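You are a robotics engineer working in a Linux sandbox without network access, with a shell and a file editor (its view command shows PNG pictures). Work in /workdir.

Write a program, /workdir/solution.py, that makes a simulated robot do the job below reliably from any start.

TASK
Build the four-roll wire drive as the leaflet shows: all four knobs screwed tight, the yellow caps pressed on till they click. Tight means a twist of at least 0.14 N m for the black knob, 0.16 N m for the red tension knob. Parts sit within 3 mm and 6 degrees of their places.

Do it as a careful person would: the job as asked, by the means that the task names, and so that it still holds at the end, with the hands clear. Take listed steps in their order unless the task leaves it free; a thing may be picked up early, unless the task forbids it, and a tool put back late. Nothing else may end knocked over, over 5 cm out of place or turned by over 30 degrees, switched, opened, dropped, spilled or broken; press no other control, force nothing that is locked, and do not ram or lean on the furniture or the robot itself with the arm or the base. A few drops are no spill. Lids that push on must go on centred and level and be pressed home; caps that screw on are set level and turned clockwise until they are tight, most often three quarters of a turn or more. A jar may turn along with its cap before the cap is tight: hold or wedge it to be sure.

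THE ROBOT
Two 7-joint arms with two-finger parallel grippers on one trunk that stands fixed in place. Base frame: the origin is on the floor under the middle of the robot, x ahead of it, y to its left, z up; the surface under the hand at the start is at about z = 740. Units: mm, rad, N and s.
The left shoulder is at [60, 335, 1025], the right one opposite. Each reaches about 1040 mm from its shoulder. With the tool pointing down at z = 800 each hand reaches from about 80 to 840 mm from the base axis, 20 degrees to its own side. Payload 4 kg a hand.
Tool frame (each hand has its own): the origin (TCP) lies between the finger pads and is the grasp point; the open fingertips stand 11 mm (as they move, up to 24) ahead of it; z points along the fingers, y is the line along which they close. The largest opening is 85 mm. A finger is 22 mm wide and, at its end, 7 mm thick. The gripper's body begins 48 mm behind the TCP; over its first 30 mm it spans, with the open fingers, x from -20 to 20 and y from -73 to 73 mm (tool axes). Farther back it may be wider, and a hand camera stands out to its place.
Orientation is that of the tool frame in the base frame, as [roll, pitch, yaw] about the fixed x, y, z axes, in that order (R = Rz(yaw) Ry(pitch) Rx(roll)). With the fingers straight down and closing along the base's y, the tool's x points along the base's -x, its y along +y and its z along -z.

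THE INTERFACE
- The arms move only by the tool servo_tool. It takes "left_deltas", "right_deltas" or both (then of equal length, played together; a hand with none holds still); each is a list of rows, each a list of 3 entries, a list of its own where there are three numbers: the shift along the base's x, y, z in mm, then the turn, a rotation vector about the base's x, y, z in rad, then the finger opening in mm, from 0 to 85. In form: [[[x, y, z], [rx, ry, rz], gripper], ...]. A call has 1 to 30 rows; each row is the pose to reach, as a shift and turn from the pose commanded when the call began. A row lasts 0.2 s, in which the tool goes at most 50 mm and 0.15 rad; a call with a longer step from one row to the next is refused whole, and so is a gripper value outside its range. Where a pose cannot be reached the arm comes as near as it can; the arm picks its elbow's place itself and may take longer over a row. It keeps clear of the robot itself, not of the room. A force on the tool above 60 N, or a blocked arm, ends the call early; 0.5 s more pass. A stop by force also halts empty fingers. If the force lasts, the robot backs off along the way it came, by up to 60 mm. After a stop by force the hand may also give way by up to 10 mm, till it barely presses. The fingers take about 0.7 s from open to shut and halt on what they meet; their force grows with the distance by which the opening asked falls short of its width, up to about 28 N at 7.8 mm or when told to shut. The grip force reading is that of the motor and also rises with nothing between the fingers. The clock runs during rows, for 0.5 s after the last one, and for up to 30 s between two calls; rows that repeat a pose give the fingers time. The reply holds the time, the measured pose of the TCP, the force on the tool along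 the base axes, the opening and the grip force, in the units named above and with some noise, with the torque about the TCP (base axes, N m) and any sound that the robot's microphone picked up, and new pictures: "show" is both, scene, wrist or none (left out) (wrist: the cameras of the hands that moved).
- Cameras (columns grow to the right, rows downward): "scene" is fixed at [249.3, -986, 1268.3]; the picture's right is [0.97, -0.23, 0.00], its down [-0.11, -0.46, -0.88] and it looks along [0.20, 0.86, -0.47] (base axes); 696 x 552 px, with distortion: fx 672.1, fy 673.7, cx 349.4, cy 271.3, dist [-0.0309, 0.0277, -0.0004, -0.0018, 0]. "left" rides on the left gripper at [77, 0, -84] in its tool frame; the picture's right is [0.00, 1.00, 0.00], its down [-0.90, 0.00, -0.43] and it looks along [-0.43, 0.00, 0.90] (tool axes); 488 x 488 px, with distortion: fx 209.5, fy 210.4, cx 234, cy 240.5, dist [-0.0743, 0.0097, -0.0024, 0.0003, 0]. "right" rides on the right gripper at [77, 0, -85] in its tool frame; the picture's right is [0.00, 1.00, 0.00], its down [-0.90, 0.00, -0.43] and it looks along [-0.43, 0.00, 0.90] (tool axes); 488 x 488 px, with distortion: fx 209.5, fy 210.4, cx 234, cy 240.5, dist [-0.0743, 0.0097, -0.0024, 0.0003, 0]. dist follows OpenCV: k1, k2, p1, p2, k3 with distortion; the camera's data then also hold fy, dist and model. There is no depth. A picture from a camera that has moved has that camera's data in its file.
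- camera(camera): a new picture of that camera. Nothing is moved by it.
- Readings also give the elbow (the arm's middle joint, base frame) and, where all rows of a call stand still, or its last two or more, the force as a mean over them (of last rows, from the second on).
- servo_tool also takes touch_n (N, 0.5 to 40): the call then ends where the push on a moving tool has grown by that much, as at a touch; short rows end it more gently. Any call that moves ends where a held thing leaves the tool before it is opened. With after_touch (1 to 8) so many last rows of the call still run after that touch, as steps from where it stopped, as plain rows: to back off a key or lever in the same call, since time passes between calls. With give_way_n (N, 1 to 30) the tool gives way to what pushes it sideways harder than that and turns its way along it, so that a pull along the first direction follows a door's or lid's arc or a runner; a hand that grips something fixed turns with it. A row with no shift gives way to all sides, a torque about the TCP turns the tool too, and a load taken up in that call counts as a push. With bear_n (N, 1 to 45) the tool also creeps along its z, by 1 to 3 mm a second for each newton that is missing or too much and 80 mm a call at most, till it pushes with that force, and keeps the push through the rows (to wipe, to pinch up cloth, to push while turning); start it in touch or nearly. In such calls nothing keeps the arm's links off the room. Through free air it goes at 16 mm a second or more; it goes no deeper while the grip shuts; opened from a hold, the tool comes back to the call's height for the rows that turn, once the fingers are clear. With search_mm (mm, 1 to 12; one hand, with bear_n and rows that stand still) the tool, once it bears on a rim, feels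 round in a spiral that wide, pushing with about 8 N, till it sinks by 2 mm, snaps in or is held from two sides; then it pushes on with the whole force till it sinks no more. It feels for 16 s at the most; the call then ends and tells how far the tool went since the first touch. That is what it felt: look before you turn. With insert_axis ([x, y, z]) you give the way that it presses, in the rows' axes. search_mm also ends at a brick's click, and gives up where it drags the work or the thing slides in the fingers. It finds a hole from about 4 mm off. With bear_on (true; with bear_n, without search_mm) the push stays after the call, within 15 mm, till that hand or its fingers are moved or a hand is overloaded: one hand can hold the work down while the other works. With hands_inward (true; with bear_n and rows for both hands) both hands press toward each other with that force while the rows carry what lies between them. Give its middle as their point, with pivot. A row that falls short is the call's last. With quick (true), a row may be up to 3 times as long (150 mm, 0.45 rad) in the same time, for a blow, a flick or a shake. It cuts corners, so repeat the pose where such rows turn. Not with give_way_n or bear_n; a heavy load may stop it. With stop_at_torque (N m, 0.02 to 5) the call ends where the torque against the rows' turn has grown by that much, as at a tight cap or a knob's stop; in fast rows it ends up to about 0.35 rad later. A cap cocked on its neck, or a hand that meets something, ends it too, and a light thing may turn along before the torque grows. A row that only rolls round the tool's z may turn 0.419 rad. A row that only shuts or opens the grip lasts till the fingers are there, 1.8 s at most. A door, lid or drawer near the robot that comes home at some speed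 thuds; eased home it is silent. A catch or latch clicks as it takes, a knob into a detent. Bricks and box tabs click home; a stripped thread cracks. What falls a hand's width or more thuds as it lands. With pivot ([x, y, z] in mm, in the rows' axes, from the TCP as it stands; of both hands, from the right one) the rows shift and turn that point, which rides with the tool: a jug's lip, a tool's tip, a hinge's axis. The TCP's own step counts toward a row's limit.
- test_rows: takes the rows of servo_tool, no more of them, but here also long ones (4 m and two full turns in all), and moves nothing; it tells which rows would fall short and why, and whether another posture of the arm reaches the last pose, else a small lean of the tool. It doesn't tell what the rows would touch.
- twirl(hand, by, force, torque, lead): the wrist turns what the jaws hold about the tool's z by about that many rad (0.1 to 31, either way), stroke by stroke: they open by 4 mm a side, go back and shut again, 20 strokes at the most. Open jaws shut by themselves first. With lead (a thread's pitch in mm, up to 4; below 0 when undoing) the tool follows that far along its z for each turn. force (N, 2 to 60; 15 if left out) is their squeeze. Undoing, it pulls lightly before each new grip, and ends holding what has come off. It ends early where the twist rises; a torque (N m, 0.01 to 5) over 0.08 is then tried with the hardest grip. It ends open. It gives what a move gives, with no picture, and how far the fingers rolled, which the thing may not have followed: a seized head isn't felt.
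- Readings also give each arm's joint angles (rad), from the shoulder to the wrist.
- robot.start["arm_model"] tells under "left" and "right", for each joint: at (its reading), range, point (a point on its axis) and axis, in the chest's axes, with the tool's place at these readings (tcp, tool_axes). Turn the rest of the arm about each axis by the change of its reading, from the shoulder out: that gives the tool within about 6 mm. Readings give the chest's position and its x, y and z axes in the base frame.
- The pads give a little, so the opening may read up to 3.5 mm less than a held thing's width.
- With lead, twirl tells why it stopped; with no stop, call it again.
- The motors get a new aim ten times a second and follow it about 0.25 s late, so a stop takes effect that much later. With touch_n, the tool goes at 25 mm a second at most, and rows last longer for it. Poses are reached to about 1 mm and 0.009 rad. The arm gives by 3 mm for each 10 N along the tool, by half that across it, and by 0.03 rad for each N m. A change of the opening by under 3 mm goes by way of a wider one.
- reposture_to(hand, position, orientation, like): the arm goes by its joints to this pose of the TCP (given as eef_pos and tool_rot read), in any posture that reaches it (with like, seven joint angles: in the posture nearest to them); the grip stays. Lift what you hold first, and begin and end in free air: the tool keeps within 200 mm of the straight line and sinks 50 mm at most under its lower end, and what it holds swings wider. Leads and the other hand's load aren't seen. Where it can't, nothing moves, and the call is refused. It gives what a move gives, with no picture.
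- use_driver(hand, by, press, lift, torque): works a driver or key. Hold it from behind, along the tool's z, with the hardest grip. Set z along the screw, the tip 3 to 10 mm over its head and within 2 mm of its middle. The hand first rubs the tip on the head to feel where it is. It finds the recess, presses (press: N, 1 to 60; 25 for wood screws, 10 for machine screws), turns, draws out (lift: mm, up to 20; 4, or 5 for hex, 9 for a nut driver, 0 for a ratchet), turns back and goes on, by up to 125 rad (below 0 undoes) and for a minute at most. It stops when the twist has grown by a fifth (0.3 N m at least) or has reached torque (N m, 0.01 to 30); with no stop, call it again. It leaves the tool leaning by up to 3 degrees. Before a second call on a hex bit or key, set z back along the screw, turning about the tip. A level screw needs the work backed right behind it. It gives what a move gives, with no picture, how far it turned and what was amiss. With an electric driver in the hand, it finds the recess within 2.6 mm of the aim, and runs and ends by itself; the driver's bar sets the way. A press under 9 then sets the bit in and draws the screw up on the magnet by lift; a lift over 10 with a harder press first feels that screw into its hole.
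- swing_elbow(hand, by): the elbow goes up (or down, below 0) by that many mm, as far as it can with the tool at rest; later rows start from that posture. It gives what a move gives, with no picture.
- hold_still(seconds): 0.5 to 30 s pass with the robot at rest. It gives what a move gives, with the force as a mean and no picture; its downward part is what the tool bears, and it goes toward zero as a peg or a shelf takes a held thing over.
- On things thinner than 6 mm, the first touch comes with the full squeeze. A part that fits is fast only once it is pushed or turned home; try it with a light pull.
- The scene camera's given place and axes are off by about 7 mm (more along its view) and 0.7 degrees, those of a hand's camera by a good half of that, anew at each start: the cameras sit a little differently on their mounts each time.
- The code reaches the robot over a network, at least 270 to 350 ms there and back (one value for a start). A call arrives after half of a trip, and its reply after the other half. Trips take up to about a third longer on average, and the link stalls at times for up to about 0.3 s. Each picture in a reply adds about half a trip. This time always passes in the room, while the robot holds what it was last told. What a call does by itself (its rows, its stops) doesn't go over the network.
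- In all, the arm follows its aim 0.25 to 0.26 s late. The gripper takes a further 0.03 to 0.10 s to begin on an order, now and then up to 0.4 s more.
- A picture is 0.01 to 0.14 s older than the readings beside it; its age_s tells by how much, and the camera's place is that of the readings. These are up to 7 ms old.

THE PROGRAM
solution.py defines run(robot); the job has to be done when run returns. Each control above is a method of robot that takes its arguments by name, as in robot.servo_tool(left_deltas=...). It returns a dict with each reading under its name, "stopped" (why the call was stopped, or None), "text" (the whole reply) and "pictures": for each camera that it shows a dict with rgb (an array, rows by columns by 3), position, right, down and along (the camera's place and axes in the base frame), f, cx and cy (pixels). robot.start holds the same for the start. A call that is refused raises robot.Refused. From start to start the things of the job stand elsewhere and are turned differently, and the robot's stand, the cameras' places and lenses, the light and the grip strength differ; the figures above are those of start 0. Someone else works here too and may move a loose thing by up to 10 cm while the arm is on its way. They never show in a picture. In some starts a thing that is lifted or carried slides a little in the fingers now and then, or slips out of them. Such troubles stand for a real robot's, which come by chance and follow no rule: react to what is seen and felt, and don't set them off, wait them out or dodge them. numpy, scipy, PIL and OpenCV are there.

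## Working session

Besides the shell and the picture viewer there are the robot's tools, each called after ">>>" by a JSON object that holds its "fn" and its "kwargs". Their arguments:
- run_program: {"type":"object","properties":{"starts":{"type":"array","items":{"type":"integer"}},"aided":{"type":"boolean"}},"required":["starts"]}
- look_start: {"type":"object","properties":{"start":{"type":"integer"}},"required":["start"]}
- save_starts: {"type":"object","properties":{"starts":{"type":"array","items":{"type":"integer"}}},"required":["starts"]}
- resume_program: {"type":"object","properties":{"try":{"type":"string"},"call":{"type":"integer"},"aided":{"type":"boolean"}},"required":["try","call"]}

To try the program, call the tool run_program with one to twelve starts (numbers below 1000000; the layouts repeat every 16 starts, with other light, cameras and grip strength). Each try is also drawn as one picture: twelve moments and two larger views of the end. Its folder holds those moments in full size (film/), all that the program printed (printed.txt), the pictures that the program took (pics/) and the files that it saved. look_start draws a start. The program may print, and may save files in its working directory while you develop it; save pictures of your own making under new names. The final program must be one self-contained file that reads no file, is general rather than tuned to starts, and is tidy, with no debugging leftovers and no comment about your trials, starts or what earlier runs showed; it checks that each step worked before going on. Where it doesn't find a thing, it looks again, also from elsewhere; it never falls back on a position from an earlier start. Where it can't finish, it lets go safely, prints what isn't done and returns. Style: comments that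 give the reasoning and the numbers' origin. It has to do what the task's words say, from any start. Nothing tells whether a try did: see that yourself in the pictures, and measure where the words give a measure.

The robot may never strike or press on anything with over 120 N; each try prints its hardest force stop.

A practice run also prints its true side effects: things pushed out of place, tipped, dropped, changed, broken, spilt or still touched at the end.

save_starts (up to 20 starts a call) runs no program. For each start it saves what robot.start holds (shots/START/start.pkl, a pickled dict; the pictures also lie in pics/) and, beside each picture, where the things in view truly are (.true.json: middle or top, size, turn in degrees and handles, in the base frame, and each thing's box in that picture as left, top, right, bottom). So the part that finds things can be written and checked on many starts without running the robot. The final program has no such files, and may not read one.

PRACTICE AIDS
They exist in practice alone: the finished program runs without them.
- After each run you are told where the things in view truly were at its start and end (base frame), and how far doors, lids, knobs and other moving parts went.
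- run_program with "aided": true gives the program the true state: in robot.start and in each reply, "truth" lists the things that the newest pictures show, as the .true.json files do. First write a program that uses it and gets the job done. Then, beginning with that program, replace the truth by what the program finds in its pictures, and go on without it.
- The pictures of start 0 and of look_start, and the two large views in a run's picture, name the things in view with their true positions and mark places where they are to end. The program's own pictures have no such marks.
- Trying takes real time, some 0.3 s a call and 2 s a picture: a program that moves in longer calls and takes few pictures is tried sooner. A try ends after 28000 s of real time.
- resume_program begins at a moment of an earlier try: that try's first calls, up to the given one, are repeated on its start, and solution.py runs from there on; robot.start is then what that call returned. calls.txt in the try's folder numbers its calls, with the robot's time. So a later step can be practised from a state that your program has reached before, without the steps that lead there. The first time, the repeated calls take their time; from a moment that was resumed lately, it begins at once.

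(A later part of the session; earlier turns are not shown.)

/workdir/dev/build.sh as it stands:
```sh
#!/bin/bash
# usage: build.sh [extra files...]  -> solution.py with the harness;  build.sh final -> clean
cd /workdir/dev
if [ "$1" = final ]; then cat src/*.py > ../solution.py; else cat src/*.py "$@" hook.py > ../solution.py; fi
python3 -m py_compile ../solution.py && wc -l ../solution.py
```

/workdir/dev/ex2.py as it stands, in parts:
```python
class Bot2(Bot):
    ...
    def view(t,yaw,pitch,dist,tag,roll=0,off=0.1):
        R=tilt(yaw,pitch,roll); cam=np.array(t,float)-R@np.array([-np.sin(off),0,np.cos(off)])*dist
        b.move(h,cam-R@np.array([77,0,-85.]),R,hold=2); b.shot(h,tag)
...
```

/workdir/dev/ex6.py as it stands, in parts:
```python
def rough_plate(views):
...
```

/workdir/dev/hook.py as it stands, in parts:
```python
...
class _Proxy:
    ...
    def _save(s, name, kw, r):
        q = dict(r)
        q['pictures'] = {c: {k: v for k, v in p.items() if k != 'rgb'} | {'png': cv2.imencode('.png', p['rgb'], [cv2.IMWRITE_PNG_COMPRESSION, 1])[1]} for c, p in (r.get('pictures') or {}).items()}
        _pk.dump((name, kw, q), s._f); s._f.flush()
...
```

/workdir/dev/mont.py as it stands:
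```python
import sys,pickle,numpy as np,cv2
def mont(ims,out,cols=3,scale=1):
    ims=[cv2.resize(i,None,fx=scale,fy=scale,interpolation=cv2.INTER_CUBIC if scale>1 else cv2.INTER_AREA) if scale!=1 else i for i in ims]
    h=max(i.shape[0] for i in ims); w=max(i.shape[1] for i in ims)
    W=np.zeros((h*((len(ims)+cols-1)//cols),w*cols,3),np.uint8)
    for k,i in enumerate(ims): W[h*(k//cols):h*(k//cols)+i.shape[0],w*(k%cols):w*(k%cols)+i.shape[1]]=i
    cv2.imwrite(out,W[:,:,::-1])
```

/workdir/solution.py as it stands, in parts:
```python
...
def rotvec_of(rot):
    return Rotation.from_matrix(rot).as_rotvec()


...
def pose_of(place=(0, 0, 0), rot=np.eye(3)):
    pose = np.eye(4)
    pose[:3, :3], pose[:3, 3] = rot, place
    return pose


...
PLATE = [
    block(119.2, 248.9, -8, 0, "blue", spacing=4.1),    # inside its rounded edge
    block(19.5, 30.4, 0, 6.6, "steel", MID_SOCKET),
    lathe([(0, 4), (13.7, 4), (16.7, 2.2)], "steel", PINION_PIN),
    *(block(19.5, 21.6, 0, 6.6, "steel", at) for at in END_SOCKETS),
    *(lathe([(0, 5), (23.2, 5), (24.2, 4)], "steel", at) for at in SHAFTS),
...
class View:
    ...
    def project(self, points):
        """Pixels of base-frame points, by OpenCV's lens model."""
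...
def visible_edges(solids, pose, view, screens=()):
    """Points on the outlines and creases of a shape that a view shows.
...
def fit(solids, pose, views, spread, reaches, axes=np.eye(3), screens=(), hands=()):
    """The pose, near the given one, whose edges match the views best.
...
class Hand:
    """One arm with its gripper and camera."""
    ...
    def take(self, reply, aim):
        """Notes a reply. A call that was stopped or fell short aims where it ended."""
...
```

>>> {"fn": "run_program", "kwargs": {"starts": [0,1,2,3,4,5,6,7,8,9,10,11], "aided": true}}

```text
start 0: the program ran to its end; ended at 27 s after 7 calls; force stops 0; side effects: none; picture: runs/007_start0/film.png
truly, at the start (base frame, mm): brass pinion middle [378.0, -41.0, 756.0], turned 178.0 degrees; white wire guide middle [410.0, 99.0, 768.0], turned 102.0 degrees; white gear middle [589.0, 196.0, 756.0], turned 36.0 degrees; grooved drive roll middle [372.0, -144.0, 756.0], turned 147.0 degrees; pressure arm middle [560.0, 310.0, 767.0], turned 71.0 degrees; black pressure roll middle [274.0, 91.0, 751.0], turned -28.0 degrees; brass wire guide middle [372.0, 321.0, 768.0], turned -176.0 degrees; white gear middle [459.0, -495.0, 746.0], turned 171.0 degrees; grooved drive roll middle [546.0, -342.0, 756.0], turned 87.0 degrees; pressure arm middle [572.0, -478.0, 763.0], turned -151.0 degrees; black pressure roll middle [440.0, -397.0, 756.0], turned -8.0 degrees; brass wire guide middle [295.0, -303.0, 768.0], turned 177.0 degrees; black knob middle [300.0, 206.0, 762.0], turned -150.0 degrees; yellow axle cap middle [264.0, -99.0, 748.0], turned -125.0 degrees; red tension knob middle [330.0, 72.0, 773.0], turned 109.0 degrees; black knob middle [272.0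, -199.0, 753.0], turned 90.0 degrees
truly, at the end (base frame, mm): brass pinion middle [378.0, -41.0, 756.0], turned 178.0 degrees; white wire guide middle [410.0, 99.0, 768.0], turned 102.0 degrees; white gear middle [589.0, 196.0, 756.0], turned 36.0 degrees; grooved drive roll middle [372.0, -144.0, 756.0], turned 147.0 degrees; pressure arm middle [560.0, 310.0, 767.0], turned 71.0 degrees; black pressure roll middle [274.0, 91.0, 751.0], turned -28.0 degrees; white gear middle [459.0, -495.0, 746.0], turned 171.0 degrees; grooved drive roll middle [546.0, -342.0, 756.0], turned 87.0 degrees; pressure arm middle [572.0, -478.0, 763.0], turned -151.0 degrees; black pressure roll middle [440.0, -397.0, 756.0], turned -8.0 degrees; brass wire guide middle [295.0, -303.0, 768.0], turned 177.0 degrees; black knob middle [300.0, 206.0, 762.0], turned -150.0 degrees; yellow axle cap middle [264.0, -99.0, 748.0], turned -125.0 degrees; red tension knob middle [330.0, 72.0, 773.0], turned 109.0 degrees; black knob middle [272.0, -199.0, 753.0], turned 90.0 degrees; yellow axle cap middle [603.0, -163.0, 758.0], turned -119.0 degrees

start 1: the program ran to its end; ended at 35 s after 8 calls; force stops 0; side effects: none; picture: runs/007_start1/film.png
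truly, at the start (base frame, mm): brass pinion middle [353.0, -153.0, 756.0], turned -117.0 degrees; white wire guide middle [385.0, -379.0, 768.0], turned 45.0 degrees; white gear middle [655.0, 327.0, 746.0], turned -94.0 degrees; grooved drive roll middle [424.0, 243.0, 756.0], turned -139.0 degrees; pressure arm middle [514.0, 79.0, 767.0], turned 170.0 degrees; black pressure roll middle [370.0, 122.0, 756.0], turned -114.0 degrees; brass wire guide middle [414.0, 66.0, 768.0], turned 152.0 degrees; white gear middle [641.0, -279.0, 756.0], turned 110.0 degrees; grooved drive roll middle [414.0, -288.0, 756.0], turned -20.0 degrees; pressure arm middle [445.0, -507.0, 766.0], turned 87.0 degrees; black pressure roll middle [506.0, -549.0, 746.0], turned 47.0 degrees; brass wire guide middle [554.0, -455.0, 768.0], turned 162.0 degrees; black knob middle [365.0, 190.0, 762.0], turned -163.0 degrees; yellow axle cap middle [667.0, -154.0, 758.0], turned 65.0 degrees; red tension knob middle [515.0, 129.0, 773.0], turned -20.0 degrees; black knob middle [408.0, -191.0, 762.0], turned -85.0 degrees
truly, at the end (base frame, mm): brass pinion middle [353.0, -153.0, 756.0], turned -117.0 degrees; white wire guide middle [385.0, -379.0, 768.0], turned 45.0 degrees; white gear middle [655.0, 327.0, 746.0], turned -94.0 degrees; grooved drive roll middle [424.0, 243.0, 756.0], turned -139.0 degrees; pressure arm middle [514.0, 79.0, 767.0], turned 170.0 degrees; black pressure roll middle [370.0, 122.0, 756.0], turned -114.0 degrees; brass wire guide middle [414.0, 66.0, 768.0], turned 152.0 degrees; white gear middle [641.0, -279.0, 756.0], turned 110.0 degrees; grooved drive roll middle [414.0, -288.0, 756.0], turned -20.0 degrees; pressure arm middle [445.0, -507.0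, 766.0], turned 87.0 degrees; black pressure roll middle [506.0, -549.0, 746.0], turned 47.0 degrees; brass wire guide middle [554.0, -455.0, 768.0], turned 162.0 degrees; black knob middle [365.0, 190.0, 762.0], turned -163.0 degrees; yellow axle cap middle [667.0, -154.0, 758.0], turned 65.0 degrees; red tension knob middle [515.0, 129.0, 773.0], turned -20.0 degrees; black knob middle [408.0, -191.0, 762.0], turned -85.0 degrees

start 2: the program ran to its end; ended at 27 s after 7 calls; force stops 0; side effects: none; picture: runs/007_start2/film.png
truly, at the start (base frame, mm): brass pinion middle [423.0, -232.0, 756.0], turned 41.0 degrees; white wire guide middle [672.0, 175.0, 768.0], turned -73.0 degrees; white gear middle [444.0, 158.0, 756.0], turned 88.0 degrees; grooved drive roll middle [381.0, 95.0, 753.0], turned -102.0 degrees; pressure arm middle [588.0, 243.0, 767.0], turned 88.0 degrees; black pressure roll middle [446.0, 79.0, 756.0], turned 173.0 degrees; brass wire guide middle [492.0, 101.0, 768.0], turned 164.0 degrees; white gear middle [655.0, -238.0, 756.0], turned 33.0 degrees; grooved drive roll middle [568.0, -195.0, 756.0], turned 91.0 degrees; pressure arm middle [704.0, -346.0, 767.0], turned -178.0 degrees; black pressure roll middle [491.0, -344.0, 756.0], turned -41.0 degrees; brass wire guide middle [597.0, -375.0, 758.0], turned 132.0 degrees; black knob middle [666.0, 255.0, 762.0], turned -80.0 degrees; yellow axle cap middle [601.0, 362.0, 758.0], turned -88.0 degrees; red tension knob middle [361.0, 244.0, 763.0], turned -130.0 degrees; black knob middle [574.0, -267.0, 762.0], turned 26.0 degrees
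truly, at the end (base frame, mm): brass pinion middle [423.0, -232.0, 756.0], turned 41.0 degrees; white wire guide middle [672.0, 175.0, 768.0], turned -73.0 degrees; white gear middle [444.0, 158.0, 756.0], turned 88.0 degrees; grooved drive roll middle [381.0, 95.0, 753.0], turned -102.0 degrees; pressure arm middle [588.0, 243.0, 767.0], turned 88.0 degrees; black pressure roll middle [446.0, 79.0, 756.0], turned 173.0 degrees; brass wire guide middle [492.0, 101.0, 768.0], turned 164.0 degrees; white gear middle [655.0, -238.0, 756.0], turned 33.0 degrees; grooved drive roll middle [568.0, -195.0, 756.0], turned 91.0 degrees; pressure arm middle [704.0, -346.0, 767.0], turned -178.0 degrees; black pressure roll middle [491.0, -344.0, 756.0], turned -41.0 degrees; brass wire guide middle [597.0, -375.0, 758.0], turned 132.0 degrees; black knob middle [666.0, 255.0, 762.0], turned -80.0 degrees; yellow axle cap middle [601.0, 362.0, 758.0], turned -88.0 degrees; red tension knob middle [361.0, 244.0, 763.0], turned -130.0 degrees; black knob middle [574.0, -267.0, 762.0], turned 26.0 degrees

start 3: the program ran to its end; ended at 26 s after 7 calls; force stops 0; side effects: none; picture: runs/007_start3/film.png
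truly, at the start (base frame, mm): brass pinion middle [457.0, 220.0, 756.0], turned 171.0 degrees; white wire guide middle [389.0, -376.0, 768.0], turned -146.0 degrees; white gear middle [578.0, 60.0, 756.0], turned -179.0 degrees; grooved drive roll middle [524.0, 207.0, 756.0], turned -137.0 degrees; pressure arm middle [626.0, 122.0, 767.0], turned 173.0 degrees; black pressure roll middle [420.0, 71.0, 756.0], turned -88.0 degrees; brass wire guide middle [664.0, 193.0, 768.0], turned -64.0 degrees; white gear middle [659.0, -134.0, 756.0], turned 79.0 degrees; grooved drive roll middle [626.0, -597.0, 746.0], turned 48.0 degrees; pressure arm middle [383.0, -518.0, 767.0], turned 160.0 degrees; black pressure roll middle [374.0, -236.0, 756.0], turned -109.0 degrees; brass wire guide middle [452.0, -327.0, 768.0], turned -16.0 degrees; black knob middle [312.0, 134.0, 753.0], turned 78.0 degrees; yellow axle cap middle [445.0, -157.0, 758.0], turned 164.0 degrees; red tension knob middle [666.0, 8.0, 773.0], turned -157.0 degrees; black knob middle [318.0, -338.0, 752.0], turned 166.0 degrees
truly, at the end (base frame, mm): brass pinion middle [457.0, 220.0, 756.0], turned 171.0 degrees; white wire guide middle [389.0, -376.0, 768.0], turned -146.0 degrees; white gear middle [578.0, 60.0, 756.0], turned -179.0 degrees; grooved drive roll middle [524.0, 207.0, 756.0], turned -137.0 degrees; pressure arm middle [626.0, 122.0, 767.0], turned 173.0 degrees; black pressure roll middle [420.0, 71.0, 756.0], turned -88.0 degrees; brass wire guide middle [664.0, 193.0, 768.0], turned -64.0 degrees; white gear middle [659.0, -134.0, 756.0], turned 79.0 degrees; grooved drive roll middle [626.0, -597.0, 746.0], turned 48.0 degrees; pressure arm middle [383.0, -518.0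, 767.0], turned 160.0 degrees; black pressure roll middle [374.0, -236.0, 756.0], turned -109.0 degrees; brass wire guide middle [452.0, -327.0, 768.0], turned -16.0 degrees; black knob middle [312.0, 134.0, 753.0], turned 78.0 degrees; yellow axle cap middle [445.0, -157.0, 758.0], turned 164.0 degrees; red tension knob middle [666.0, 8.0, 773.0], turned -157.0 degrees; black knob middle [318.0, -338.0, 752.0], turned 166.0 degrees

start 4: the program ran to its end; ended at 26 s after 7 calls; force stops 0; side effects: none; picture: runs/007_start4/film.png
truly, at the start (base frame, mm): brass pinion middle [386.0, -193.0, 755.0], turned -152.0 degrees; white wire guide middle [372.0, -108.0, 758.0], turned 46.0 degrees; white gear middle [582.0, 343.0, 756.0], turned 66.0 degrees; grooved drive roll middle [702.0, 157.0, 756.0], turned -145.0 degrees; pressure arm middle [511.0, 302.0, 767.0], turned 73.0 degrees; black pressure roll middle [379.0, 312.0, 752.0], turned -129.0 degrees; brass wire guide middle [472.0, -109.0, 768.0], turned 82.0 degrees; white gear middle [697.0, -55.0, 756.0], turned 151.0 degrees; grooved drive roll middle [446.0, -34.0, 756.0], turned -154.0 degrees; pressure arm middle [649.0, -255.0, 767.0], turned -90.0 degrees; black pressure roll middle [667.0, -361.0, 752.0], turned -37.0 degrees; brass wire guide middle [415.0, 26.0, 768.0], turned -179.0 degrees; black knob middle [771.0, 299.0, 752.0], turned -132.0 degrees; yellow axle cap middle [700.0, 379.0, 758.0], turned -107.0 degrees; red tension knob middle [658.0, 467.0, 763.0], turned -38.0 degrees; black knob middle [747.0, -165.0, 753.0], turned -86.0 degrees
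truly, at the end (base frame, mm): brass pinion middle [386.0, -193.0, 755.0], turned -152.0 degrees; white wire guide middle [372.0, -108.0, 758.0], turned 46.0 degrees; white gear middle [582.0, 343.0, 756.0], turned 66.0 degrees; grooved drive roll middle [702.0, 157.0, 756.0], turned -145.0 degrees; pressure arm middle [511.0, 302.0, 767.0], turned 73.0 degrees; black pressure roll middle [379.0, 312.0, 752.0], turned -129.0 degrees; brass wire guide middle [472.0, -109.0, 768.0], turned 82.0 degrees; white gear middle [697.0, -55.0, 756.0], turned 151.0 degrees; grooved drive roll middle [446.0, -34.0, 756.0], turned -154.0 degrees; pressure arm middle [649.0, -255.0, 767.0], turned -90.0 degrees; black pressure roll middle [667.0, -361.0, 752.0], turned -37.0 degrees; brass wire guide middle [415.0, 26.0, 768.0], turned -179.0 degrees; black knob middle [771.0, 299.0, 752.0], turned -132.0 degrees; yellow axle cap middle [700.0, 379.0, 758.0], turned -107.0 degrees; red tension knob middle [658.0, 467.0, 763.0], turned -38.0 degrees; black knob middle [747.0, -165.0, 753.0], turned -86.0 degrees

start 5: the program ran to its end; ended at 26 s after 7 calls; force stops 0; side effects: none; picture: runs/007_start5/film.png
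truly, at the start (base frame, mm): brass pinion middle [553.0, 37.0, 756.0], turned 51.0 degrees; white wire guide middle [263.0, -230.0, 768.0], turned 110.0 degrees; white gear middle [576.0, 261.0, 754.0], turned 132.0 degrees; grooved drive roll middle [246.0, 311.0, 756.0], turned 38.0 degrees; pressure arm middle [525.0, 406.0, 764.0], turned 106.0 degrees; black pressure roll middle [391.0, 396.0, 751.0], turned -94.0 degrees; brass wire guide middle [425.0, 155.0, 768.0], turned -108.0 degrees; white gear middle [324.0, -221.0, 756.0], turned 58.0 degrees; grooved drive roll middle [406.0, -433.0, 746.0], turned 66.0 degrees; pressure arm middle [491.0, -380.0, 767.0], turned 54.0 degrees; black pressure roll middle [324.0, -365.0, 756.0], turned 88.0 degrees; brass wire guide middle [252.0, -68.0, 768.0], turned -117.0 degrees; black knob middle [593.0, -27.0, 753.0], turned -92.0 degrees; yellow axle cap middle [279.0, -9.0, 758.0], turned 17.0 degrees; red tension knob middle [418.0, 338.0, 773.0], turned -167.0 degrees; black knob middle [403.0, -241.0, 762.0], turned -163.0 degrees
truly, at the end (base frame, mm): brass pinion middle [553.0, 37.0, 756.0], turned 51.0 degrees; white wire guide middle [263.0, -230.0, 768.0], turned 110.0 degrees; white gear middle [576.0, 261.0, 754.0], turned 132.0 degrees; grooved drive roll middle [246.0, 311.0, 756.0], turned 38.0 degrees; pressure arm middle [525.0, 406.0, 764.0], turned 106.0 degrees; black pressure roll middle [391.0, 396.0, 751.0], turned -94.0 degrees; brass wire guide middle [425.0, 155.0, 768.0], turned -108.0 degrees; white gear middle [324.0, -221.0, 756.0], turned 58.0 degrees; grooved drive roll middle [406.0, -433.0, 746.0], turned 66.0 degrees; pressure arm middle [491.0, -380.0, 767.0],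 turned 54.0 degrees; black pressure roll middle [324.0, -365.0, 756.0], turned 88.0 degrees; brass wire guide middle [252.0, -68.0, 768.0], turned -117.0 degrees; black knob middle [593.0, -27.0, 753.0], turned -92.0 degrees; yellow axle cap middle [279.0, -9.0, 758.0], turned 17.0 degrees; red tension knob middle [418.0, 338.0, 773.0], turned -167.0 degrees; black knob middle [403.0, -241.0, 762.0], turned -163.0 degrees

start 6: the program ran to its end; ended at 26 s after 7 calls; force stops 0; side effects: none; picture: runs/007_start6/film.png
truly, at the start (base frame, mm): brass pinion middle [247.0, -243.0, 756.0], turned -26.0 degrees; white wire guide middle [221.0, -187.0, 758.0], turned -90.0 degrees; white gear middle [382.0, 188.0, 756.0], turned 68.0 degrees; grooved drive roll middle [526.0, 265.0, 756.0], turned 81.0 degrees; pressure arm middle [579.0, 352.0, 766.0], turned -160.0 degrees; black pressure roll middle [384.0, 261.0, 756.0], turned 29.0 degrees; brass wire guide middle [261.0, -126.0, 768.0], turned 35.0 degrees; white gear middle [455.0, -187.0, 756.0], turned 16.0 degrees; grooved drive roll middle [543.0, -77.0, 756.0], turned 116.0 degrees; pressure arm middle [317.0, -234.0, 767.0], turned 71.0 degrees; black pressure roll middle [449.0, -456.0, 746.0], turned -109.0 degrees; brass wire guide middle [310.0, -13.0, 768.0], turned -120.0 degrees; black knob middle [216.0, 134.0, 752.0], turned -137.0 degrees; yellow axle cap middle [432.0, 309.0, 758.0], turned -88.0 degrees; red tension knob middle [288.0, 144.0, 773.0], turned 106.0 degrees; black knob middle [587.0, -259.0, 752.0], turned -121.0 degrees
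truly, at the end (base frame, mm): brass pinion middle [247.0, -243.0, 756.0], turned -26.0 degrees; white wire guide middle [221.0, -187.0, 758.0], turned -90.0 degrees; white gear middle [382.0, 188.0, 756.0], turned 68.0 degrees; grooved drive roll middle [526.0, 265.0, 756.0], turned 81.0 degrees; pressure arm middle [579.0, 352.0, 766.0], turned -160.0 degrees; black pressure roll middle [384.0, 261.0, 756.0], turned 29.0 degrees; brass wire guide middle [261.0, -126.0, 768.0], turned 35.0 degrees; white gear middle [455.0, -187.0, 756.0], turned 16.0 degrees; grooved drive roll middle [543.0, -77.0, 756.0], turned 116.0 degrees; pressure arm middle [317.0, -234.0, 767.0], turned 71.0 degrees; black pressure roll middle [449.0, -456.0, 746.0], turned -109.0 degrees; brass wire guide middle [310.0, -13.0, 768.0], turned -120.0 degrees; black knob middle [216.0, 134.0, 752.0], turned -137.0 degrees; yellow axle cap middle [432.0, 309.0, 758.0], turned -88.0 degrees; red tension knob middle [288.0, 144.0, 773.0], turned 106.0 degrees; black knob middle [587.0, -259.0, 752.0], turned -121.0 degrees

start 7: the program ran to its end; ended at 26 s after 7 calls; force stops 0; side effects: none; picture: runs/007_start7/film.png
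truly, at the start (base frame, mm): brass pinion middle [272.0, -178.0, 756.0], turned -52.0 degrees; white wire guide middle [528.0, 89.0, 768.0], turned 142.0 degrees; white gear middle [310.0, 304.0, 756.0], turned 89.0 degrees; grooved drive roll middle [227.0, 43.0, 752.0], turned -68.0 degrees; pressure arm middle [369.0, 417.0, 767.0], turned -158.0 degrees; black pressure roll middle [223.0, 281.0, 751.0], turned -104.0 degrees; brass wire guide middle [549.0, 379.0, 768.0], turned 109.0 degrees; white gear middle [552.0, -36.0, 756.0], turned -154.0 degrees; grooved drive roll middle [374.0, -313.0, 756.0], turned -178.0 degrees; pressure arm middle [380.0, -187.0, 767.0], turned 152.0 degrees; black pressure roll middle [229.0, -107.0, 752.0], turned -166.0 degrees; brass wire guide middle [291.0, 105.0, 768.0], turned 139.0 degrees; black knob middle [335.0, 74.0, 762.0], turned -154.0 degrees; yellow axle cap middle [285.0, 193.0, 758.0], turned 0.0 degrees; red tension knob middle [480.0, 382.0, 773.0], turned -58.0 degrees; black knob middle [338.0, -114.0, 762.0], turned 19.0 degrees
truly, at the end (base frame, mm): brass pinion middle [272.0, -178.0, 756.0], turned -52.0 degrees; white wire guide middle [528.0, 89.0, 768.0], turned 142.0 degrees; white gear middle [310.0, 304.0, 756.0], turned 89.0 degrees; grooved drive roll middle [227.0, 43.0, 752.0], turned -68.0 degrees; pressure arm middle [369.0, 417.0, 767.0], turned -158.0 degrees; black pressure roll middle [223.0, 281.0, 751.0], turned -104.0 degrees; brass wire guide middle [549.0, 379.0, 768.0], turned 109.0 degrees; white gear middle [552.0, -36.0, 756.0], turned -154.0 degrees; grooved drive roll middle [374.0, -313.0, 756.0], turned -178.0 degrees; pressure arm middle [380.0, -187.0,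 767.0], turned 152.0 degrees; black pressure roll middle [229.0, -107.0, 752.0], turned -166.0 degrees; brass wire guide middle [291.0, 105.0, 768.0], turned 139.0 degrees; black knob middle [335.0, 74.0, 762.0], turned -154.0 degrees; yellow axle cap middle [285.0, 193.0, 758.0], turned 0.0 degrees; red tension knob middle [480.0, 382.0, 773.0], turned -58.0 degrees; black knob middle [338.0, -114.0, 762.0], turned 19.0 degrees

start 8: the program ran to its end; ended at 26 s after 7 calls; force stops 0; side effects: none; picture: runs/007_start8/film.png
truly, at the start (base frame, mm): brass pinion middle [340.0, -363.0, 756.0], turned 174.0 degrees; white wire guide middle [555.0, -309.0, 768.0], turned -80.0 degrees; white gear middle [488.0, 20.0, 756.0], turned -48.0 degrees; grooved drive roll middle [396.0, 74.0, 756.0], turned -54.0 degrees; pressure arm middle [401.0, 205.0, 767.0], turned -74.0 degrees; black pressure roll middle [552.0, 143.0, 756.0], turned -155.0 degrees; brass wire guide middle [523.0, -67.0, 768.0], turned -56.0 degrees; white gear middle [543.0, -201.0, 756.0], turned 36.0 degrees; grooved drive roll middle [230.0, -245.0, 753.0], turned 118.0 degrees; pressure arm middle [405.0, -435.0, 767.0], turned -96.0 degrees; black pressure roll middle [590.0, -518.0, 746.0], turned 97.0 degrees; brass wire guide middle [291.0, -379.0, 768.0], turned 179.0 degrees; black knob middle [306.0, 176.0, 762.0], turned -176.0 degrees; yellow axle cap middle [241.0, -48.0, 758.0], turned 81.0 degrees; red tension knob middle [273.0, -179.0, 773.0], turned 8.0 degrees; black knob middle [284.0, -514.0, 762.0], turned -161.0 degrees
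truly, at the end (base frame, mm): brass pinion middle [340.0, -363.0, 756.0], turned 174.0 degrees; white wire guide middle [555.0, -309.0, 768.0], turned -80.0 degrees; white gear middle [488.0, 20.0, 756.0], turned -48.0 degrees; grooved drive roll middle [396.0, 74.0, 756.0], turned -54.0 degrees; pressure arm middle [401.0, 205.0, 767.0], turned -74.0 degrees; black pressure roll middle [552.0, 143.0, 756.0], turned -155.0 degrees; brass wire guide middle [523.0, -67.0, 768.0], turned -56.0 degrees; white gear middle [543.0, -201.0, 756.0], turned 36.0 degrees; grooved drive roll middle [230.0, -245.0, 753.0], turned 118.0 degrees; pressure arm middle [405.0, -435.0, 767.0], turned -96.0 degrees; black pressure roll middle [590.0, -518.0, 746.0], turned 97.0 degrees; brass wire guide middle [291.0, -379.0, 768.0], turned 179.0 degrees; black knob middle [306.0, 176.0, 762.0], turned -176.0 degrees; yellow axle cap middle [241.0, -48.0, 758.0], turned 81.0 degrees; red tension knob middle [273.0, -179.0, 773.0], turned 8.0 degrees; black knob middle [284.0, -514.0, 762.0], turned -161.0 degrees

start 9: the program ran to its end; ended at 26 s after 7 calls; force stops 0; side effects: none; picture: runs/007_start9/film.png
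truly, at the start (base frame, mm): brass pinion middle [646.0, 106.0, 756.0], turned 89.0 degrees; white wire guide middle [408.0, 75.0, 768.0], turned -62.0 degrees; white gear middle [597.0, 241.0, 756.0], turned -119.0 degrees; grooved drive roll middle [642.0, 18.0, 756.0], turned 7.0 degrees; pressure arm middle [641.0, 361.0, 767.0], turned 69.0 degrees; black pressure roll middle [559.0, 376.0, 756.0], turned 67.0 degrees; brass wire guide middle [365.0, 162.0, 768.0], turned 37.0 degrees; white gear middle [655.0, -346.0, 756.0], turned 135.0 degrees; grooved drive roll middle [341.0, -261.0, 756.0], turned -51.0 degrees; pressure arm middle [432.0, -363.0, 767.0], turned 7.0 degrees; black pressure roll middle [491.0, -246.0, 756.0], turned 167.0 degrees; brass wire guide middle [444.0, 7.0, 768.0], turned 67.0 degrees; black knob middle [505.0, 245.0, 762.0], turned -146.0 degrees; yellow axle cap middle [328.0, 62.0, 748.0], turned -97.0 degrees; red tension knob middle [405.0, 312.0, 773.0], turned -46.0 degrees; black knob middle [525.0, -423.0, 752.0], turned 146.0 degrees
truly, at the end (base frame, mm): brass pinion middle [646.0, 106.0, 756.0], turned 89.0 degrees; white wire guide middle [408.0, 75.0, 768.0], turned -62.0 degrees; white gear middle [597.0, 241.0, 756.0], turned -119.0 degrees; grooved drive roll middle [642.0, 18.0, 756.0], turned 7.0 degrees; pressure arm middle [641.0, 361.0, 767.0], turned 69.0 degrees; black pressure roll middle [559.0, 376.0, 756.0], turned 67.0 degrees; brass wire guide middle [365.0, 162.0, 768.0], turned 37.0 degrees; white gear middle [655.0, -346.0, 756.0], turned 135.0 degrees; grooved drive roll middle [341.0, -261.0, 756.0], turned -51.0 degrees; pressure arm middle [432.0, -363.0, 767.0], turned 7.0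 degrees; black pressure roll middle [491.0, -246.0, 756.0], turned 167.0 degrees; brass wire guide middle [444.0, 7.0, 768.0], turned 67.0 degrees; black knob middle [505.0, 245.0, 762.0], turned -146.0 degrees; yellow axle cap middle [328.0, 62.0, 748.0], turned -97.0 degrees; red tension knob middle [405.0, 312.0, 773.0], turned -46.0 degrees; black knob middle [525.0, -423.0, 752.0], turned 146.0 degrees

start 10: the program ran to its end; ended at 26 s after 7 calls; force stops 0; side effects: none; picture: runs/007_start10/film.png
truly, at the start (base frame, mm): brass pinion middle [565.0, 79.0, 756.0], turned -18.0 degrees; white wire guide middle [361.0, -227.0, 768.0], turned -171.0 degrees; white gear middle [273.0, 247.0, 756.0], turned 63.0 degrees; grooved drive roll middle [411.0, 206.0, 756.0], turned 20.0 degrees; pressure arm middle [413.0, 456.0, 759.0], turned -171.0 degrees; black pressure roll middle [376.0, 327.0, 756.0], turned -172.0 degrees; brass wire guide middle [457.0, 256.0, 768.0], turned -108.0 degrees; white gear middle [556.0, -168.0, 756.0], turned 93.0 degrees; grooved drive roll middle [548.0, -397.0, 746.0], turned -136.0 degrees; pressure arm middle [264.0, -224.0, 767.0], turned -53.0 degrees; black pressure roll middle [454.0, -276.0, 756.0], turned 6.0 degrees; brass wire guide middle [346.0, 19.0, 768.0], turned -30.0 degrees; black knob middle [261.0, 336.0, 762.0], turned 18.0 degrees; yellow axle cap middle [218.0, -15.0, 748.0], turned 79.0 degrees; red tension knob middle [565.0, 171.0, 773.0], turned 172.0 degrees; black knob middle [566.0, -248.0, 762.0], turned -84.0 degrees
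truly, at the end (base frame, mm): brass pinion middle [565.0, 79.0, 756.0], turned -18.0 degrees; white wire guide middle [361.0, -227.0, 768.0], turned -171.0 degrees; white gear middle [273.0, 247.0, 756.0], turned 63.0 degrees; grooved drive roll middle [411.0, 206.0, 756.0], turned 20.0 degrees; pressure arm middle [413.0, 456.0, 759.0], turned -171.0 degrees; black pressure roll middle [376.0, 327.0, 756.0], turned -172.0 degrees; brass wire guide middle [457.0, 256.0, 768.0], turned -108.0 degrees; white gear middle [556.0, -168.0, 756.0], turned 93.0 degrees; grooved drive roll middle [548.0, -397.0, 746.0], turned -136.0 degrees; pressure arm middle [264.0, -224.0, 767.0], turned -53.0 degrees; black pressure roll middle [454.0, -276.0, 756.0], turned 6.0 degrees; brass wire guide middle [346.0, 19.0, 768.0], turned -30.0 degrees; black knob middle [261.0, 336.0, 762.0], turned 18.0 degrees; yellow axle cap middle [218.0, -15.0, 748.0], turned 79.0 degrees; red tension knob middle [565.0, 171.0, 773.0], turned 172.0 degrees; black knob middle [566.0, -248.0, 762.0], turned -84.0 degrees

start 11: the program ran to its end; ended at 26 s after 7 calls; force stops 0; side effects: none; picture: runs/007_start11/film.png
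truly, at the start (base frame, mm): brass pinion middle [604.0, -181.0, 756.0], turned 130.0 degrees; white wire guide middle [381.0, -312.0, 768.0], turned -99.0 degrees; white gear middle [286.0, 194.0, 755.0], turned 177.0 degrees; grooved drive roll middle [628.0, 186.0, 753.0], turned 29.0 degrees; pressure arm middle [420.0, 97.0, 767.0], turned -84.0 degrees; black pressure roll middle [498.0, 214.0, 756.0], turned -156.0 degrees; brass wire guide middle [571.0, -44.0, 768.0], turned -29.0 degrees; white gear middle [358.0, -541.0, 746.0], turned 88.0 degrees; grooved drive roll middle [329.0, -453.0, 756.0], turned -116.0 degrees; pressure arm middle [566.0, -387.0, 767.0], turned 77.0 degrees; black pressure roll middle [474.0, -329.0, 756.0], turned 113.0 degrees; brass wire guide middle [268.0, 36.0, 758.0], turned 19.0 degrees; black knob middle [511.0, 347.0, 752.0], turned -88.0 degrees; yellow axle cap middle [399.0, -72.0, 758.0], turned 173.0 degrees; red tension knob middle [425.0, 209.0, 773.0], turned -91.0 degrees; black knob middle [658.0, -483.0, 754.0], turned -92.0 degrees
truly, at the end (base frame, mm): brass pinion middle [604.0, -181.0, 756.0], turned 130.0 degrees; white wire guide middle [381.0, -312.0, 768.0], turned -99.0 degrees; white gear middle [286.0, 194.0, 755.0], turned 177.0 degrees; grooved drive roll middle [628.0, 186.0, 753.0], turned 29.0 degrees; pressure arm middle [420.0, 97.0, 767.0], turned -84.0 degrees; black pressure roll middle [498.0, 214.0, 756.0], turned -156.0 degrees; brass wire guide middle [571.0, -44.0, 768.0], turned -29.0 degrees; white gear middle [358.0, -541.0, 746.0], turned 88.0 degrees; grooved drive roll middle [329.0, -453.0, 756.0], turned -116.0 degrees; pressure arm middle [566.0, -387.0, 767.0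], turned 77.0 degrees; black pressure roll middle [474.0, -329.0, 756.0], turned 113.0 degrees; brass wire guide middle [268.0, 36.0, 758.0], turned 19.0 degrees; black knob middle [511.0, 347.0, 752.0], turned -88.0 degrees; yellow axle cap middle [399.0, -72.0, 758.0], turned 173.0 degrees; red tension knob middle [425.0, 209.0, 773.0], turned -91.0 degrees; black knob middle [658.0, -483.0, 754.0], turned -92.0 degrees
```

```bash
cd /workdir && cut -c1-230 runs/007_start1/log.txt; for s in 0 2 3 4 5 6 7 8 9 10 11; do echo $s $(grep rect runs/007_start$s/log.txt | sed -E 's/(\.[0-9])[0-9]+/\1/g' | tr '\n' ' ') $(tail -1 runs/007_start$s/log.txt) $(grep -c reach runs/007_start$s/log.txt); done
```

```text
rect ((529.826416015625, -104.65629577636719), (239.13882446289062, 109.30850982666016), 89.66568756103516)
rect ((534.588623046875, -115.07475280761719), (111.13980102539062, 244.00294494628906), 0.24765045940876007)
  1 6.8s/5 L 30  [505.5, 114.1, 943.9] F [0.4, 0.4, 0.4] Tz 0.03 g 85.0 0.1 j [-0.2, 1.8, 0.4, 0.7, 1.7] 
  1 6.8s/5 R 30  [490.3, -347.1, 986.4] F [-0.6, -0.1, -1.1] Tz 0.07 g 85.2 0.0 j [0.5, 1.9, -0.2, 0.9, 0.9] 
  2 11.1s/10 L 17 {'show': 'wrist'} [505.6, 114.1, 943.8] F [0.1, 0.0, 0.2] Tz 0.0 g 85.0 0.1 j [-0.2, 1.8, 0.4, 0.7, 1.7] 
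  2 11.1s/10 R 17 {'show': 'wrist'} [504.3, -344.9, 943.9] F [0.2, -0.5, -0.2] Tz 0.01 g 85.2 0.1 j [0.1, 2.0, -0.1, 0.5, 2.7] 
   err [0.7 0.1 1. ] [ 0.002  0.001 -0.003] bias [0.5 0.5 0.5] [ 0.001 -0.001  0.   ]
   err [-0.3 -0.6  0.8] [-0.002 -0.     0.002] bias [ 0.8 -0.4  0.2] [-0.001 -0.001  0.   ]
  3 15.3s/15 L 15 {'show': 'wrist'} [535.0, 41.7, 879.1] F [-0.4, -0.1, 0.0] Tz -0.03 g 85.0 0.1 j [-0.3, 1.6, -0.4, 0.7, 1.5] 
  3 15.3s/15 R 15 {'show': 'wrist'} [534.2, -272.5, 879.9] F [0.0, -0.5, 0.9] Tz 0.0 g 85.2 0.0 j [0.1, 1.7, -0.6, 1.1, 2.2] 
   err [1.2 0.1 0.2] [0.006 0.002 0.   ] bias [0.7 0.4 0.2] [0.001 0.001 0.   ]
   err [ 0.6 -1.   0.9] [ 0.002 -0.001  0.   ] bias [ 0.9 -0.6  0.1] [-0.001 -0.001 -0.001]
  4 20.2s/21 L 18 {'show': 'wrist'} [387.7, 34.6, 975.6] F [0.1, -0.4, -0.1] Tz 0.01 g 85.0 0.1 j [0.3, 1.6, -0.1, 1.1, -0.6] 
  4 20.2s/21 R 18 {'show': 'wrist'} [387.1, -265.8, 975.8] F [0.0, -0.4, -0.8] Tz 0.02 g 85.2 0.0 j [0.6, 2.0, -0.1, 1.1, -0.1] 
   err [ 0.2 -0.   0.4] [-0.001 -0.002  0.003] bias [0.2 0.3 0.4] [ 0.001  0.001 -0.001]
   err [-0.  -0.8  0.5] [-0.001 -0.001  0.002] bias [ 0.6 -0.1  0.4] [0.001 0.001 0.001]
  5 23.1s/25 L 8 {'show': 'wrist'} [597.1, 35.6, 975.4] F [-0.1, 0.6, 0.3] Tz 0.0 g 85.0 0.1 j [0.3, 0.9, -0.2, 1.5, -0.4] 
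  5 23.1s/25 R 8 {'show': 'wrist'} [597.7, -265.2, 974.9] F [-0.9, 0.3, 0.0] Tz 0.01 g 85.2 0.1 j [0.6, 1.3, -0.3, 1.3, 0.1] 
   err [-0.3  0.9  0.2] [-0.001  0.001  0.003] bias [0.4 0.3 0.4] [0.001 0.001 0.   ]
   err [ 0.6 -0.2 -0.6] [-0.001  0.001  0.002] bias [ 0.6 -0.1  0.2] [0.001 0.001 0.001]
  6 26.0s/30 L 8 {'show': 'wrist'} [597.2, 265.3, 976.0] F [-0.5, 0.9, 0.4] Tz 0.03 g 85.0 0.0 j [0.3, 1.3, -0.2, 1.3, 0.0] 
  6 26.0s/30 R 8 {'show': 'wrist'} [597.8, -495.9, 975.3] F [0.5, 0.5, -0.4] Tz 0.0 g 85.2 0.0 j [0.5, 1.2, -0.3, 1.4, 0.5] 
   err [0.1 0.6 0.8] [-0.002 -0.002  0.003] bias [0.6 0.2 0.4] [-0.     0.001  0.001]
   err [ 0.6 -0.6 -0.1] [-0.    -0.001  0.002] bias [0.5 0.2 0.2] [-0.001  0.001  0.001]
  7 28.8s/35 L 8 {'show': 'wrist'} [386.5, 265.1, 975.4] F [-0.5, 0.8, -0.4] Tz -0.03 g 85.0 0.0 j [0.3, 2.0, -0.0, 1.0, -0.1] 
  7 28.8s/35 R 8 {'show': 'wrist'} [387.8, -494.7, 975.5] F [-0.9, -0.6, -0.8] Tz 0.01 g 85.2 0.2 j [0.6, 1.9, -0.2, 1.1, 0.7] 
   err [-0.4  0.2  0.2] [-0.001 -0.002  0.002] bias [ 0.9 -0.   0.5] [0.    0.001 0.   ]
   err [0.4 0.1 0.2] [-0.    -0.001  0.002] bias [ 0.3 -0.3  0.4] [-0.001  0.001  0.001]
  8 34.3s/42 L 21 {'show': 'wrist'} [396.4, 50.8, 975.1] F [0.1, -0.5, -0.4] Tz -0.03 g 85.0 0.1 j [-0.2, 1.6, 0.1, 1.1, 1.7] 
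  8 34.3s/42 R 21 {'show': 'wrist'} [396.0, -281.4, 975.4] F [0.9, 0.7, 0.2] Tz 0.01 g 85.2 0.1 j [0.1, 1.9, -0.0, 1.1, 2.4] 
   err [0.8 0.1 0. ] [ 0.003  0.003 -0.001] bias [0.5 0.2 0.6] [ 0.001 -0.     0.   ]
   err [ 0.6 -0.5 -0. ] [-0.003  0.002  0.004] bias [ 0.7 -0.2  0.2] [-0.001 -0.002  0.001]
cpu 0.86099463 real 41.64030051231384
0 rect ((484.0, -53.1), (244.4, 116.2), 89.8) rect ((480.4, -63.7), (239.0, 110.0), 89.9) cpu 0.79304773 real 31.692460536956787 0
2 rect ((584.1, 43.4), (244.0, 114.8), 89.4) rect ((582.1, 34.2), (112.9, 243.5), 0.2) cpu 0.8310359 real 32.44988012313843 0
3 rect ((535.2, -154.4), (245.4, 118.4), 89.4) rect ((534.9, -164.5), (238.2, 113.1), 89.7) cpu 0.89365008 real 36.46376919746399 0
4 rect ((585.0, 37.3), (241.4, 114.4), 89.6) rect ((576.2, 35.6), (238.8, 111.2), 89.8) cpu 0.75456227 real 30.72677206993103 0
5 rect ((432.5, 24.0), (188.2, 116.4), 89.9) rect ((435.2, -12.7), (247.0, 115.3), 89.7) cpu 0.87231888 real 34.97332048416138 0
6 rect ((433.5, -5.0), (240.1, 112.6), 89.9) rect ((433.9, -5.0), (112.8, 246.6), 0.0) cpu 0.90492215 real 33.80537986755371 0
7 rect ((434.5, 35.1), (245.5, 115.7), 89.9) rect ((432.3, 33.3), (114.7, 244.7), 0.9) cpu 0.897193919 real 36.127355098724365 0
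8 rect ((433.9, -163.7), (114.1, 247.0), 0.1) rect ((438.9, -162.6), (111.6, 241.2), 0.4) cpu 0.75753246 real 30.43680500984192 0
9 rect ((531.1, 0.9), (240.3, 113.3), 89.1) rect ((526.8, -8.6), (113.4, 240.2), 0.3) cpu 0.76603195 real 34.27143573760986 0
10 rect ((433.5, 35.6), (117.9, 251.9), 0.5) rect ((437.3, 37.0), (114.3, 248.5), 0.0) cpu 0.88714869 real 36.59560298919678 0
11 rect ((484.8, -115.0), (248.9, 116.4), 89.8) rect ((479.7, -110.7), (115.5, 245.6), 0.3) cpu 0.829220889 real 33.58531999588013 0
```

```bash
cd /workdir/dev
cat > off.py <<'EOF'
import glob,pickle,sys,time,types,os
os.chdir('/workdir/dev')
exec(compile(''.join(open(f).read() for f in sorted(glob.glob('src/*.py'))),'SOL','exec'))
open('SOL','w').write(''.join(open(f).read() for f in sorted(glob.glob('src/*.py'))))
from mont import mont
np.set_printoptions(suppress=True,precision=2,linewidth=200)
def replies(run):
    out=[]
    with open(f'../runs/{run}/replies.pkl','rb') as f:
        while True:
            try: n,kw,r=pickle.load(f)
            except (EOFError,pickle.UnpicklingError): return out
            for p in r['pictures'].values(): p['rgb']=cv2.imdecode(p.pop('png'),1)
            out.append((n,kw,r))
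def load(run):
    R=replies(run); robot=types.SimpleNamespace(start=R[0][2])
    hands=[Hand(robot,n) for n in ('left','right')]; views=[h.view for h in hands]; truth={}
    for v in views: v.call=0
    for i,(n,kw,r) in enumerate(R):
        for t in r.get('truth',[]): truth[(t['name'],tuple(t['centre']))]=t
        for h in hands:
            if i and h.name in r['pictures']:
                h.take(r,h.aim); h.view.call=i; h.view.truth=r.get('truth'); views.append(h.view)
    return hands,views,list(truth.values())
def draw(v,items,sc=3,at=None,half=40):
    im=cv2.resize(v.picture['rgb'],None,fx=sc,fy=sc,interpolation=cv2.INTER_CUBIC)
    for solids,T in items:
        for u in (visible_edges(solids,T,v)[1]+.5)*sc-.5: im[int(round(u[1])):int(round(u[1]))+2,int(round(u[0])):int(round(u[0]))+2]=(0,255,0)
    if at is not None:
        u=np.clip(v.project(np.array([at]))[0].astype(int),half,488-half); im=im[(u[1]-half)*sc:(u[1]+half)*sc,(u[0]-half)*sc:(u[0]+half)*sc]
    return im.copy()
EOF
cat > t_cal.py <<'EOF'
from off import *
log=lambda *a:None
exec(open('ex6.py').read().split('def run')[0])
for s in range(12):
    for use in ([0,1,2,3,4,7],[0,1,2,3,4],[0,2,3,4]):
        hands,views,truth=load(f'007_start{s}')
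        c=rough_plate(views[:2]); t=time.time()
        vs=[views[2*i+k] for i in use for k in (0,1)]
        P=fit(PLATE[:1],pose_of(c),vs,[20,20,20,0,0,.1],[14,10,7],hands=hands)
        P=fit(PLATE,P,vs,[20,20,20,0,0,.1],[5,3,2,2],hands=hands)
        print(s,P[:3,3],(rotvec_of(P[:3,:3])[2]*1000).round(1),*[np.r_[h.mount[:3,3],rotvec_of(h.mount[:3,:3])*1000].round(1) for h in hands],round(time.time()-t,1))
EOF
python3 t_cal.py
```

```text
0 [485.06 -59.49 799.46] 0.4 [-4.  -0.9 -1.6  2.3  1.6  0.2] [ 0.2 -0.5 -5.9 -7.1  4.   0.3] 1.3
0 [485.03 -59.51 799.48] 0.6 [-3.8 -0.9 -1.7  2.2  1.1 -0.1] [ 0.1 -0.5 -5.9 -7.   4.3  0.3] 1.1
0 [484.96 -59.51 799.15] 0.8 [-3.8 -0.7 -1.2  3.3  1.3 -0.2] [ 0.1 -0.3 -5.5 -6.3  4.4  0.4] 0.9
1 [ 535.53 -109.47  799.5 ] 1.1 [ -3.3  -0.4  -2.8 -10.9   4.2  -5.3] [ 3.1 -3.4  0.8 -2.9  1.6  3.1] 1.4
1 [ 535.48 -109.49  799.54] 1.2 [ -3.1  -0.3  -2.9 -10.8   3.7  -5.5] [ 3.  -3.3  0.7 -3.   2.1  3.1] 1.2
1 [ 535.44 -109.45  799.19] 1.7 [-3.1  0.2 -2.3 -8.8  3.9 -6.1] [ 3.  -3.4  1.  -2.7  2.1  2.9] 0.9
2 [585.75  40.76 799.46] 0.8 [-2.7 -2.7  0.9 -0.6  0.7  3.3] [ 0.3 -0.8 -2.4 -3.2  2.8 -0.7] 1.4
2 [585.73  40.78 799.46] 1.0 [-2.5 -2.7  0.8 -0.7  0.   2.8] [ 0.3 -0.7 -2.4 -3.1  2.7 -0.6] 1.1
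2 [585.67  40.74 799.18] 1.4 [-2.4 -2.5  1.3  0.1  0.   2.3] [ 0.3 -0.7 -2.1 -2.7  2.8 -0.8] 0.9
3 [ 534.62 -159.25  799.73] 1.0 [ 2.5 -2.7  0.2  1.8 -9.4 -4.3] [  1.   -0.5 -12.    1.3  -1.7  -6.8] 1.3
3 [ 534.58 -159.21  799.77] 1.0 [ 2.5 -2.6  0.2  2.  -9.3 -4. ] [  0.7  -0.4 -12.2   1.1  -0.6  -6.4] 1.1
3 [ 534.7  -159.03  800.03] 2.1 [ 2.4 -2.1  0.1  3.3 -9.2 -5.1] [  0.8  -1.  -12.8  -0.8  -0.8  -7.7] 0.9
4 [584.46  39.67 799.66] -0.8 [ 1.2 -1.3 -2.2  0.4  5.7  5.3] [-1.2  3.3 -0.3  0.7  2.2  6. ] 1.3
4 [584.45  39.67 799.65] -0.8 [ 1.2 -1.2 -2.2  0.5  5.6  5.3] [-1.1  3.2 -0.2  0.5  1.9  5.6] 1.1
4 [584.64  39.69 799.77] -0.0 [ 1.1 -0.9 -2.3  1.5  5.9  4.3] [-1.2  3.5 -0.8  1.4  2.9  6.1] 0.9
5 [435.13  -9.01 799.73] 0.7 [-1.3 -0.2  0.9 -2.3  5.  -4.3] [ 2.9 -0.6 -1.1 -2.3 -1.3 -3.8] 1.3
5 [435.09  -9.   799.76] 0.7 [-1.2 -0.1  0.9 -2.2  5.  -4.3] [ 2.7 -0.6 -1.2 -2.9 -0.8 -3.7] 1.1
5 [435.11  -9.   799.51] 0.7 [-1.3  0.   1.2 -1.5  5.1 -4.5] [ 2.8 -0.4 -1.  -1.9 -0.7 -3.4] 0.9
6 [434.76  -9.33 799.68] 1.5 [ -0.7  -3.7  -5.4 -13.8  -2.9  -2.9] [-3.9 -2.9 -0.1 -6.7 -2.8  1. ] 1.4
6 [434.74  -9.29 799.71] 1.6 [ -0.7  -3.7  -5.3 -13.7  -2.8  -3. ] [-4.  -2.8 -0.3 -6.9 -2.6  1.2] 1.2
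6 [434.74  -9.19 798.89] 2.3 [-0.6 -2.7 -4.1 -9.6 -2.7 -4.6] [-4.  -2.8  0.6 -5.6 -2.7  1.3] 1.0
7 [435.44  39.69 799.62] -0.8 [ 2.2 -0.1  2.3 -2.   3.3  8.5] [ 3.9  1.4 -2.9  0.5 -5.9  5.6] 1.4
7 [435.34  39.71 799.63] -0.9 [ 2.5 -0.2  2.1 -2.6  2.3  8.6] [ 3.6  1.3 -3.1 -0.1 -5.   5.7] 1.1
7 [435.42  39.73 799.73] -0.8 [ 2.4 -0.   1.9 -2.4  2.3  8.3] [ 3.6  1.5 -3.4  0.4 -4.7  6.1] 0.9
8 [ 434.76 -160.01  799.64] -0.0 [ 3.6 -1.2  2.7 -3.4  0.9  1.9] [ 0.1 -3.5 -4.3  3.9 -1.3  7.7] 1.4
8 [ 434.7  -159.99  799.62] -0.0 [ 3.6 -1.3  2.7 -3.8  0.6  2. ] [-0.1 -3.6 -4.4  3.5 -0.5  7.7] 1.2
8 [ 434.78 -160.02  799.99] 0.1 [ 3.5 -1.4  2.2 -4.7  0.8  2.1] [-0.  -3.5 -5.   3.2 -0.2  7.8] 1.0
9 [534.56 -10.11 799.56] -0.1 [ 0.   0.3 -6.5 -1.5 -5.  -2.2] [-1.   3.3 -3.7 -4.7 -8.4  3.2] 1.4
9 [534.54 -10.12 799.57] -0.0 [ 0.1  0.3 -6.7 -1.6 -5.5 -2.2] [-1.   3.3 -3.6 -4.6 -8.5  3. ] 1.2
9 [534.73 -10.05 799.98] 1.3 [-0.   0.8 -6.9 -0.5 -5.  -3.4] [-0.8  3.  -4.6 -5.9 -8.1  2.3] 1.0
10 [435.26  39.64 798.91] -0.3 [-0.6  0.   4.8 -2.   5.8  8.9] [ 0.7 -1.6  1.6  7.   3.3  0.4] 1.4
10 [435.2   39.57 798.97] -0.3 [-0.3  0.1  4.5 -2.2  5.   8.5] [ 0.6 -1.6  1.5  6.8  3.6  0.3] 1.2
10 [435.18  39.47 798.77] -0.3 [-0.2  0.1  4.9 -1.9  5.2  8.6] [ 0.6 -1.3  1.8  8.2  4.1  0.7] 1.0
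11 [ 484.94 -109.29  799.55] 0.7 [ 2.9 -3.3  3.1 -4.7  3.9  2.5] [-0.1  3.3  1.1  0.2 -2.  -1.2] 1.4
11 [ 484.91 -109.29  799.57] 0.7 [ 3.  -3.3  3.1 -4.7  3.8  2.4] [-0.1  3.2  1.  -0.2 -1.7 -1.2] 1.2
11 [ 484.96 -109.21  799.62] 1.6 [ 2.9 -2.9  3.3 -3.4  4.1  1.7] [-0.1  3.1  0.7 -0.8 -1.5 -1.5] 1.0
```

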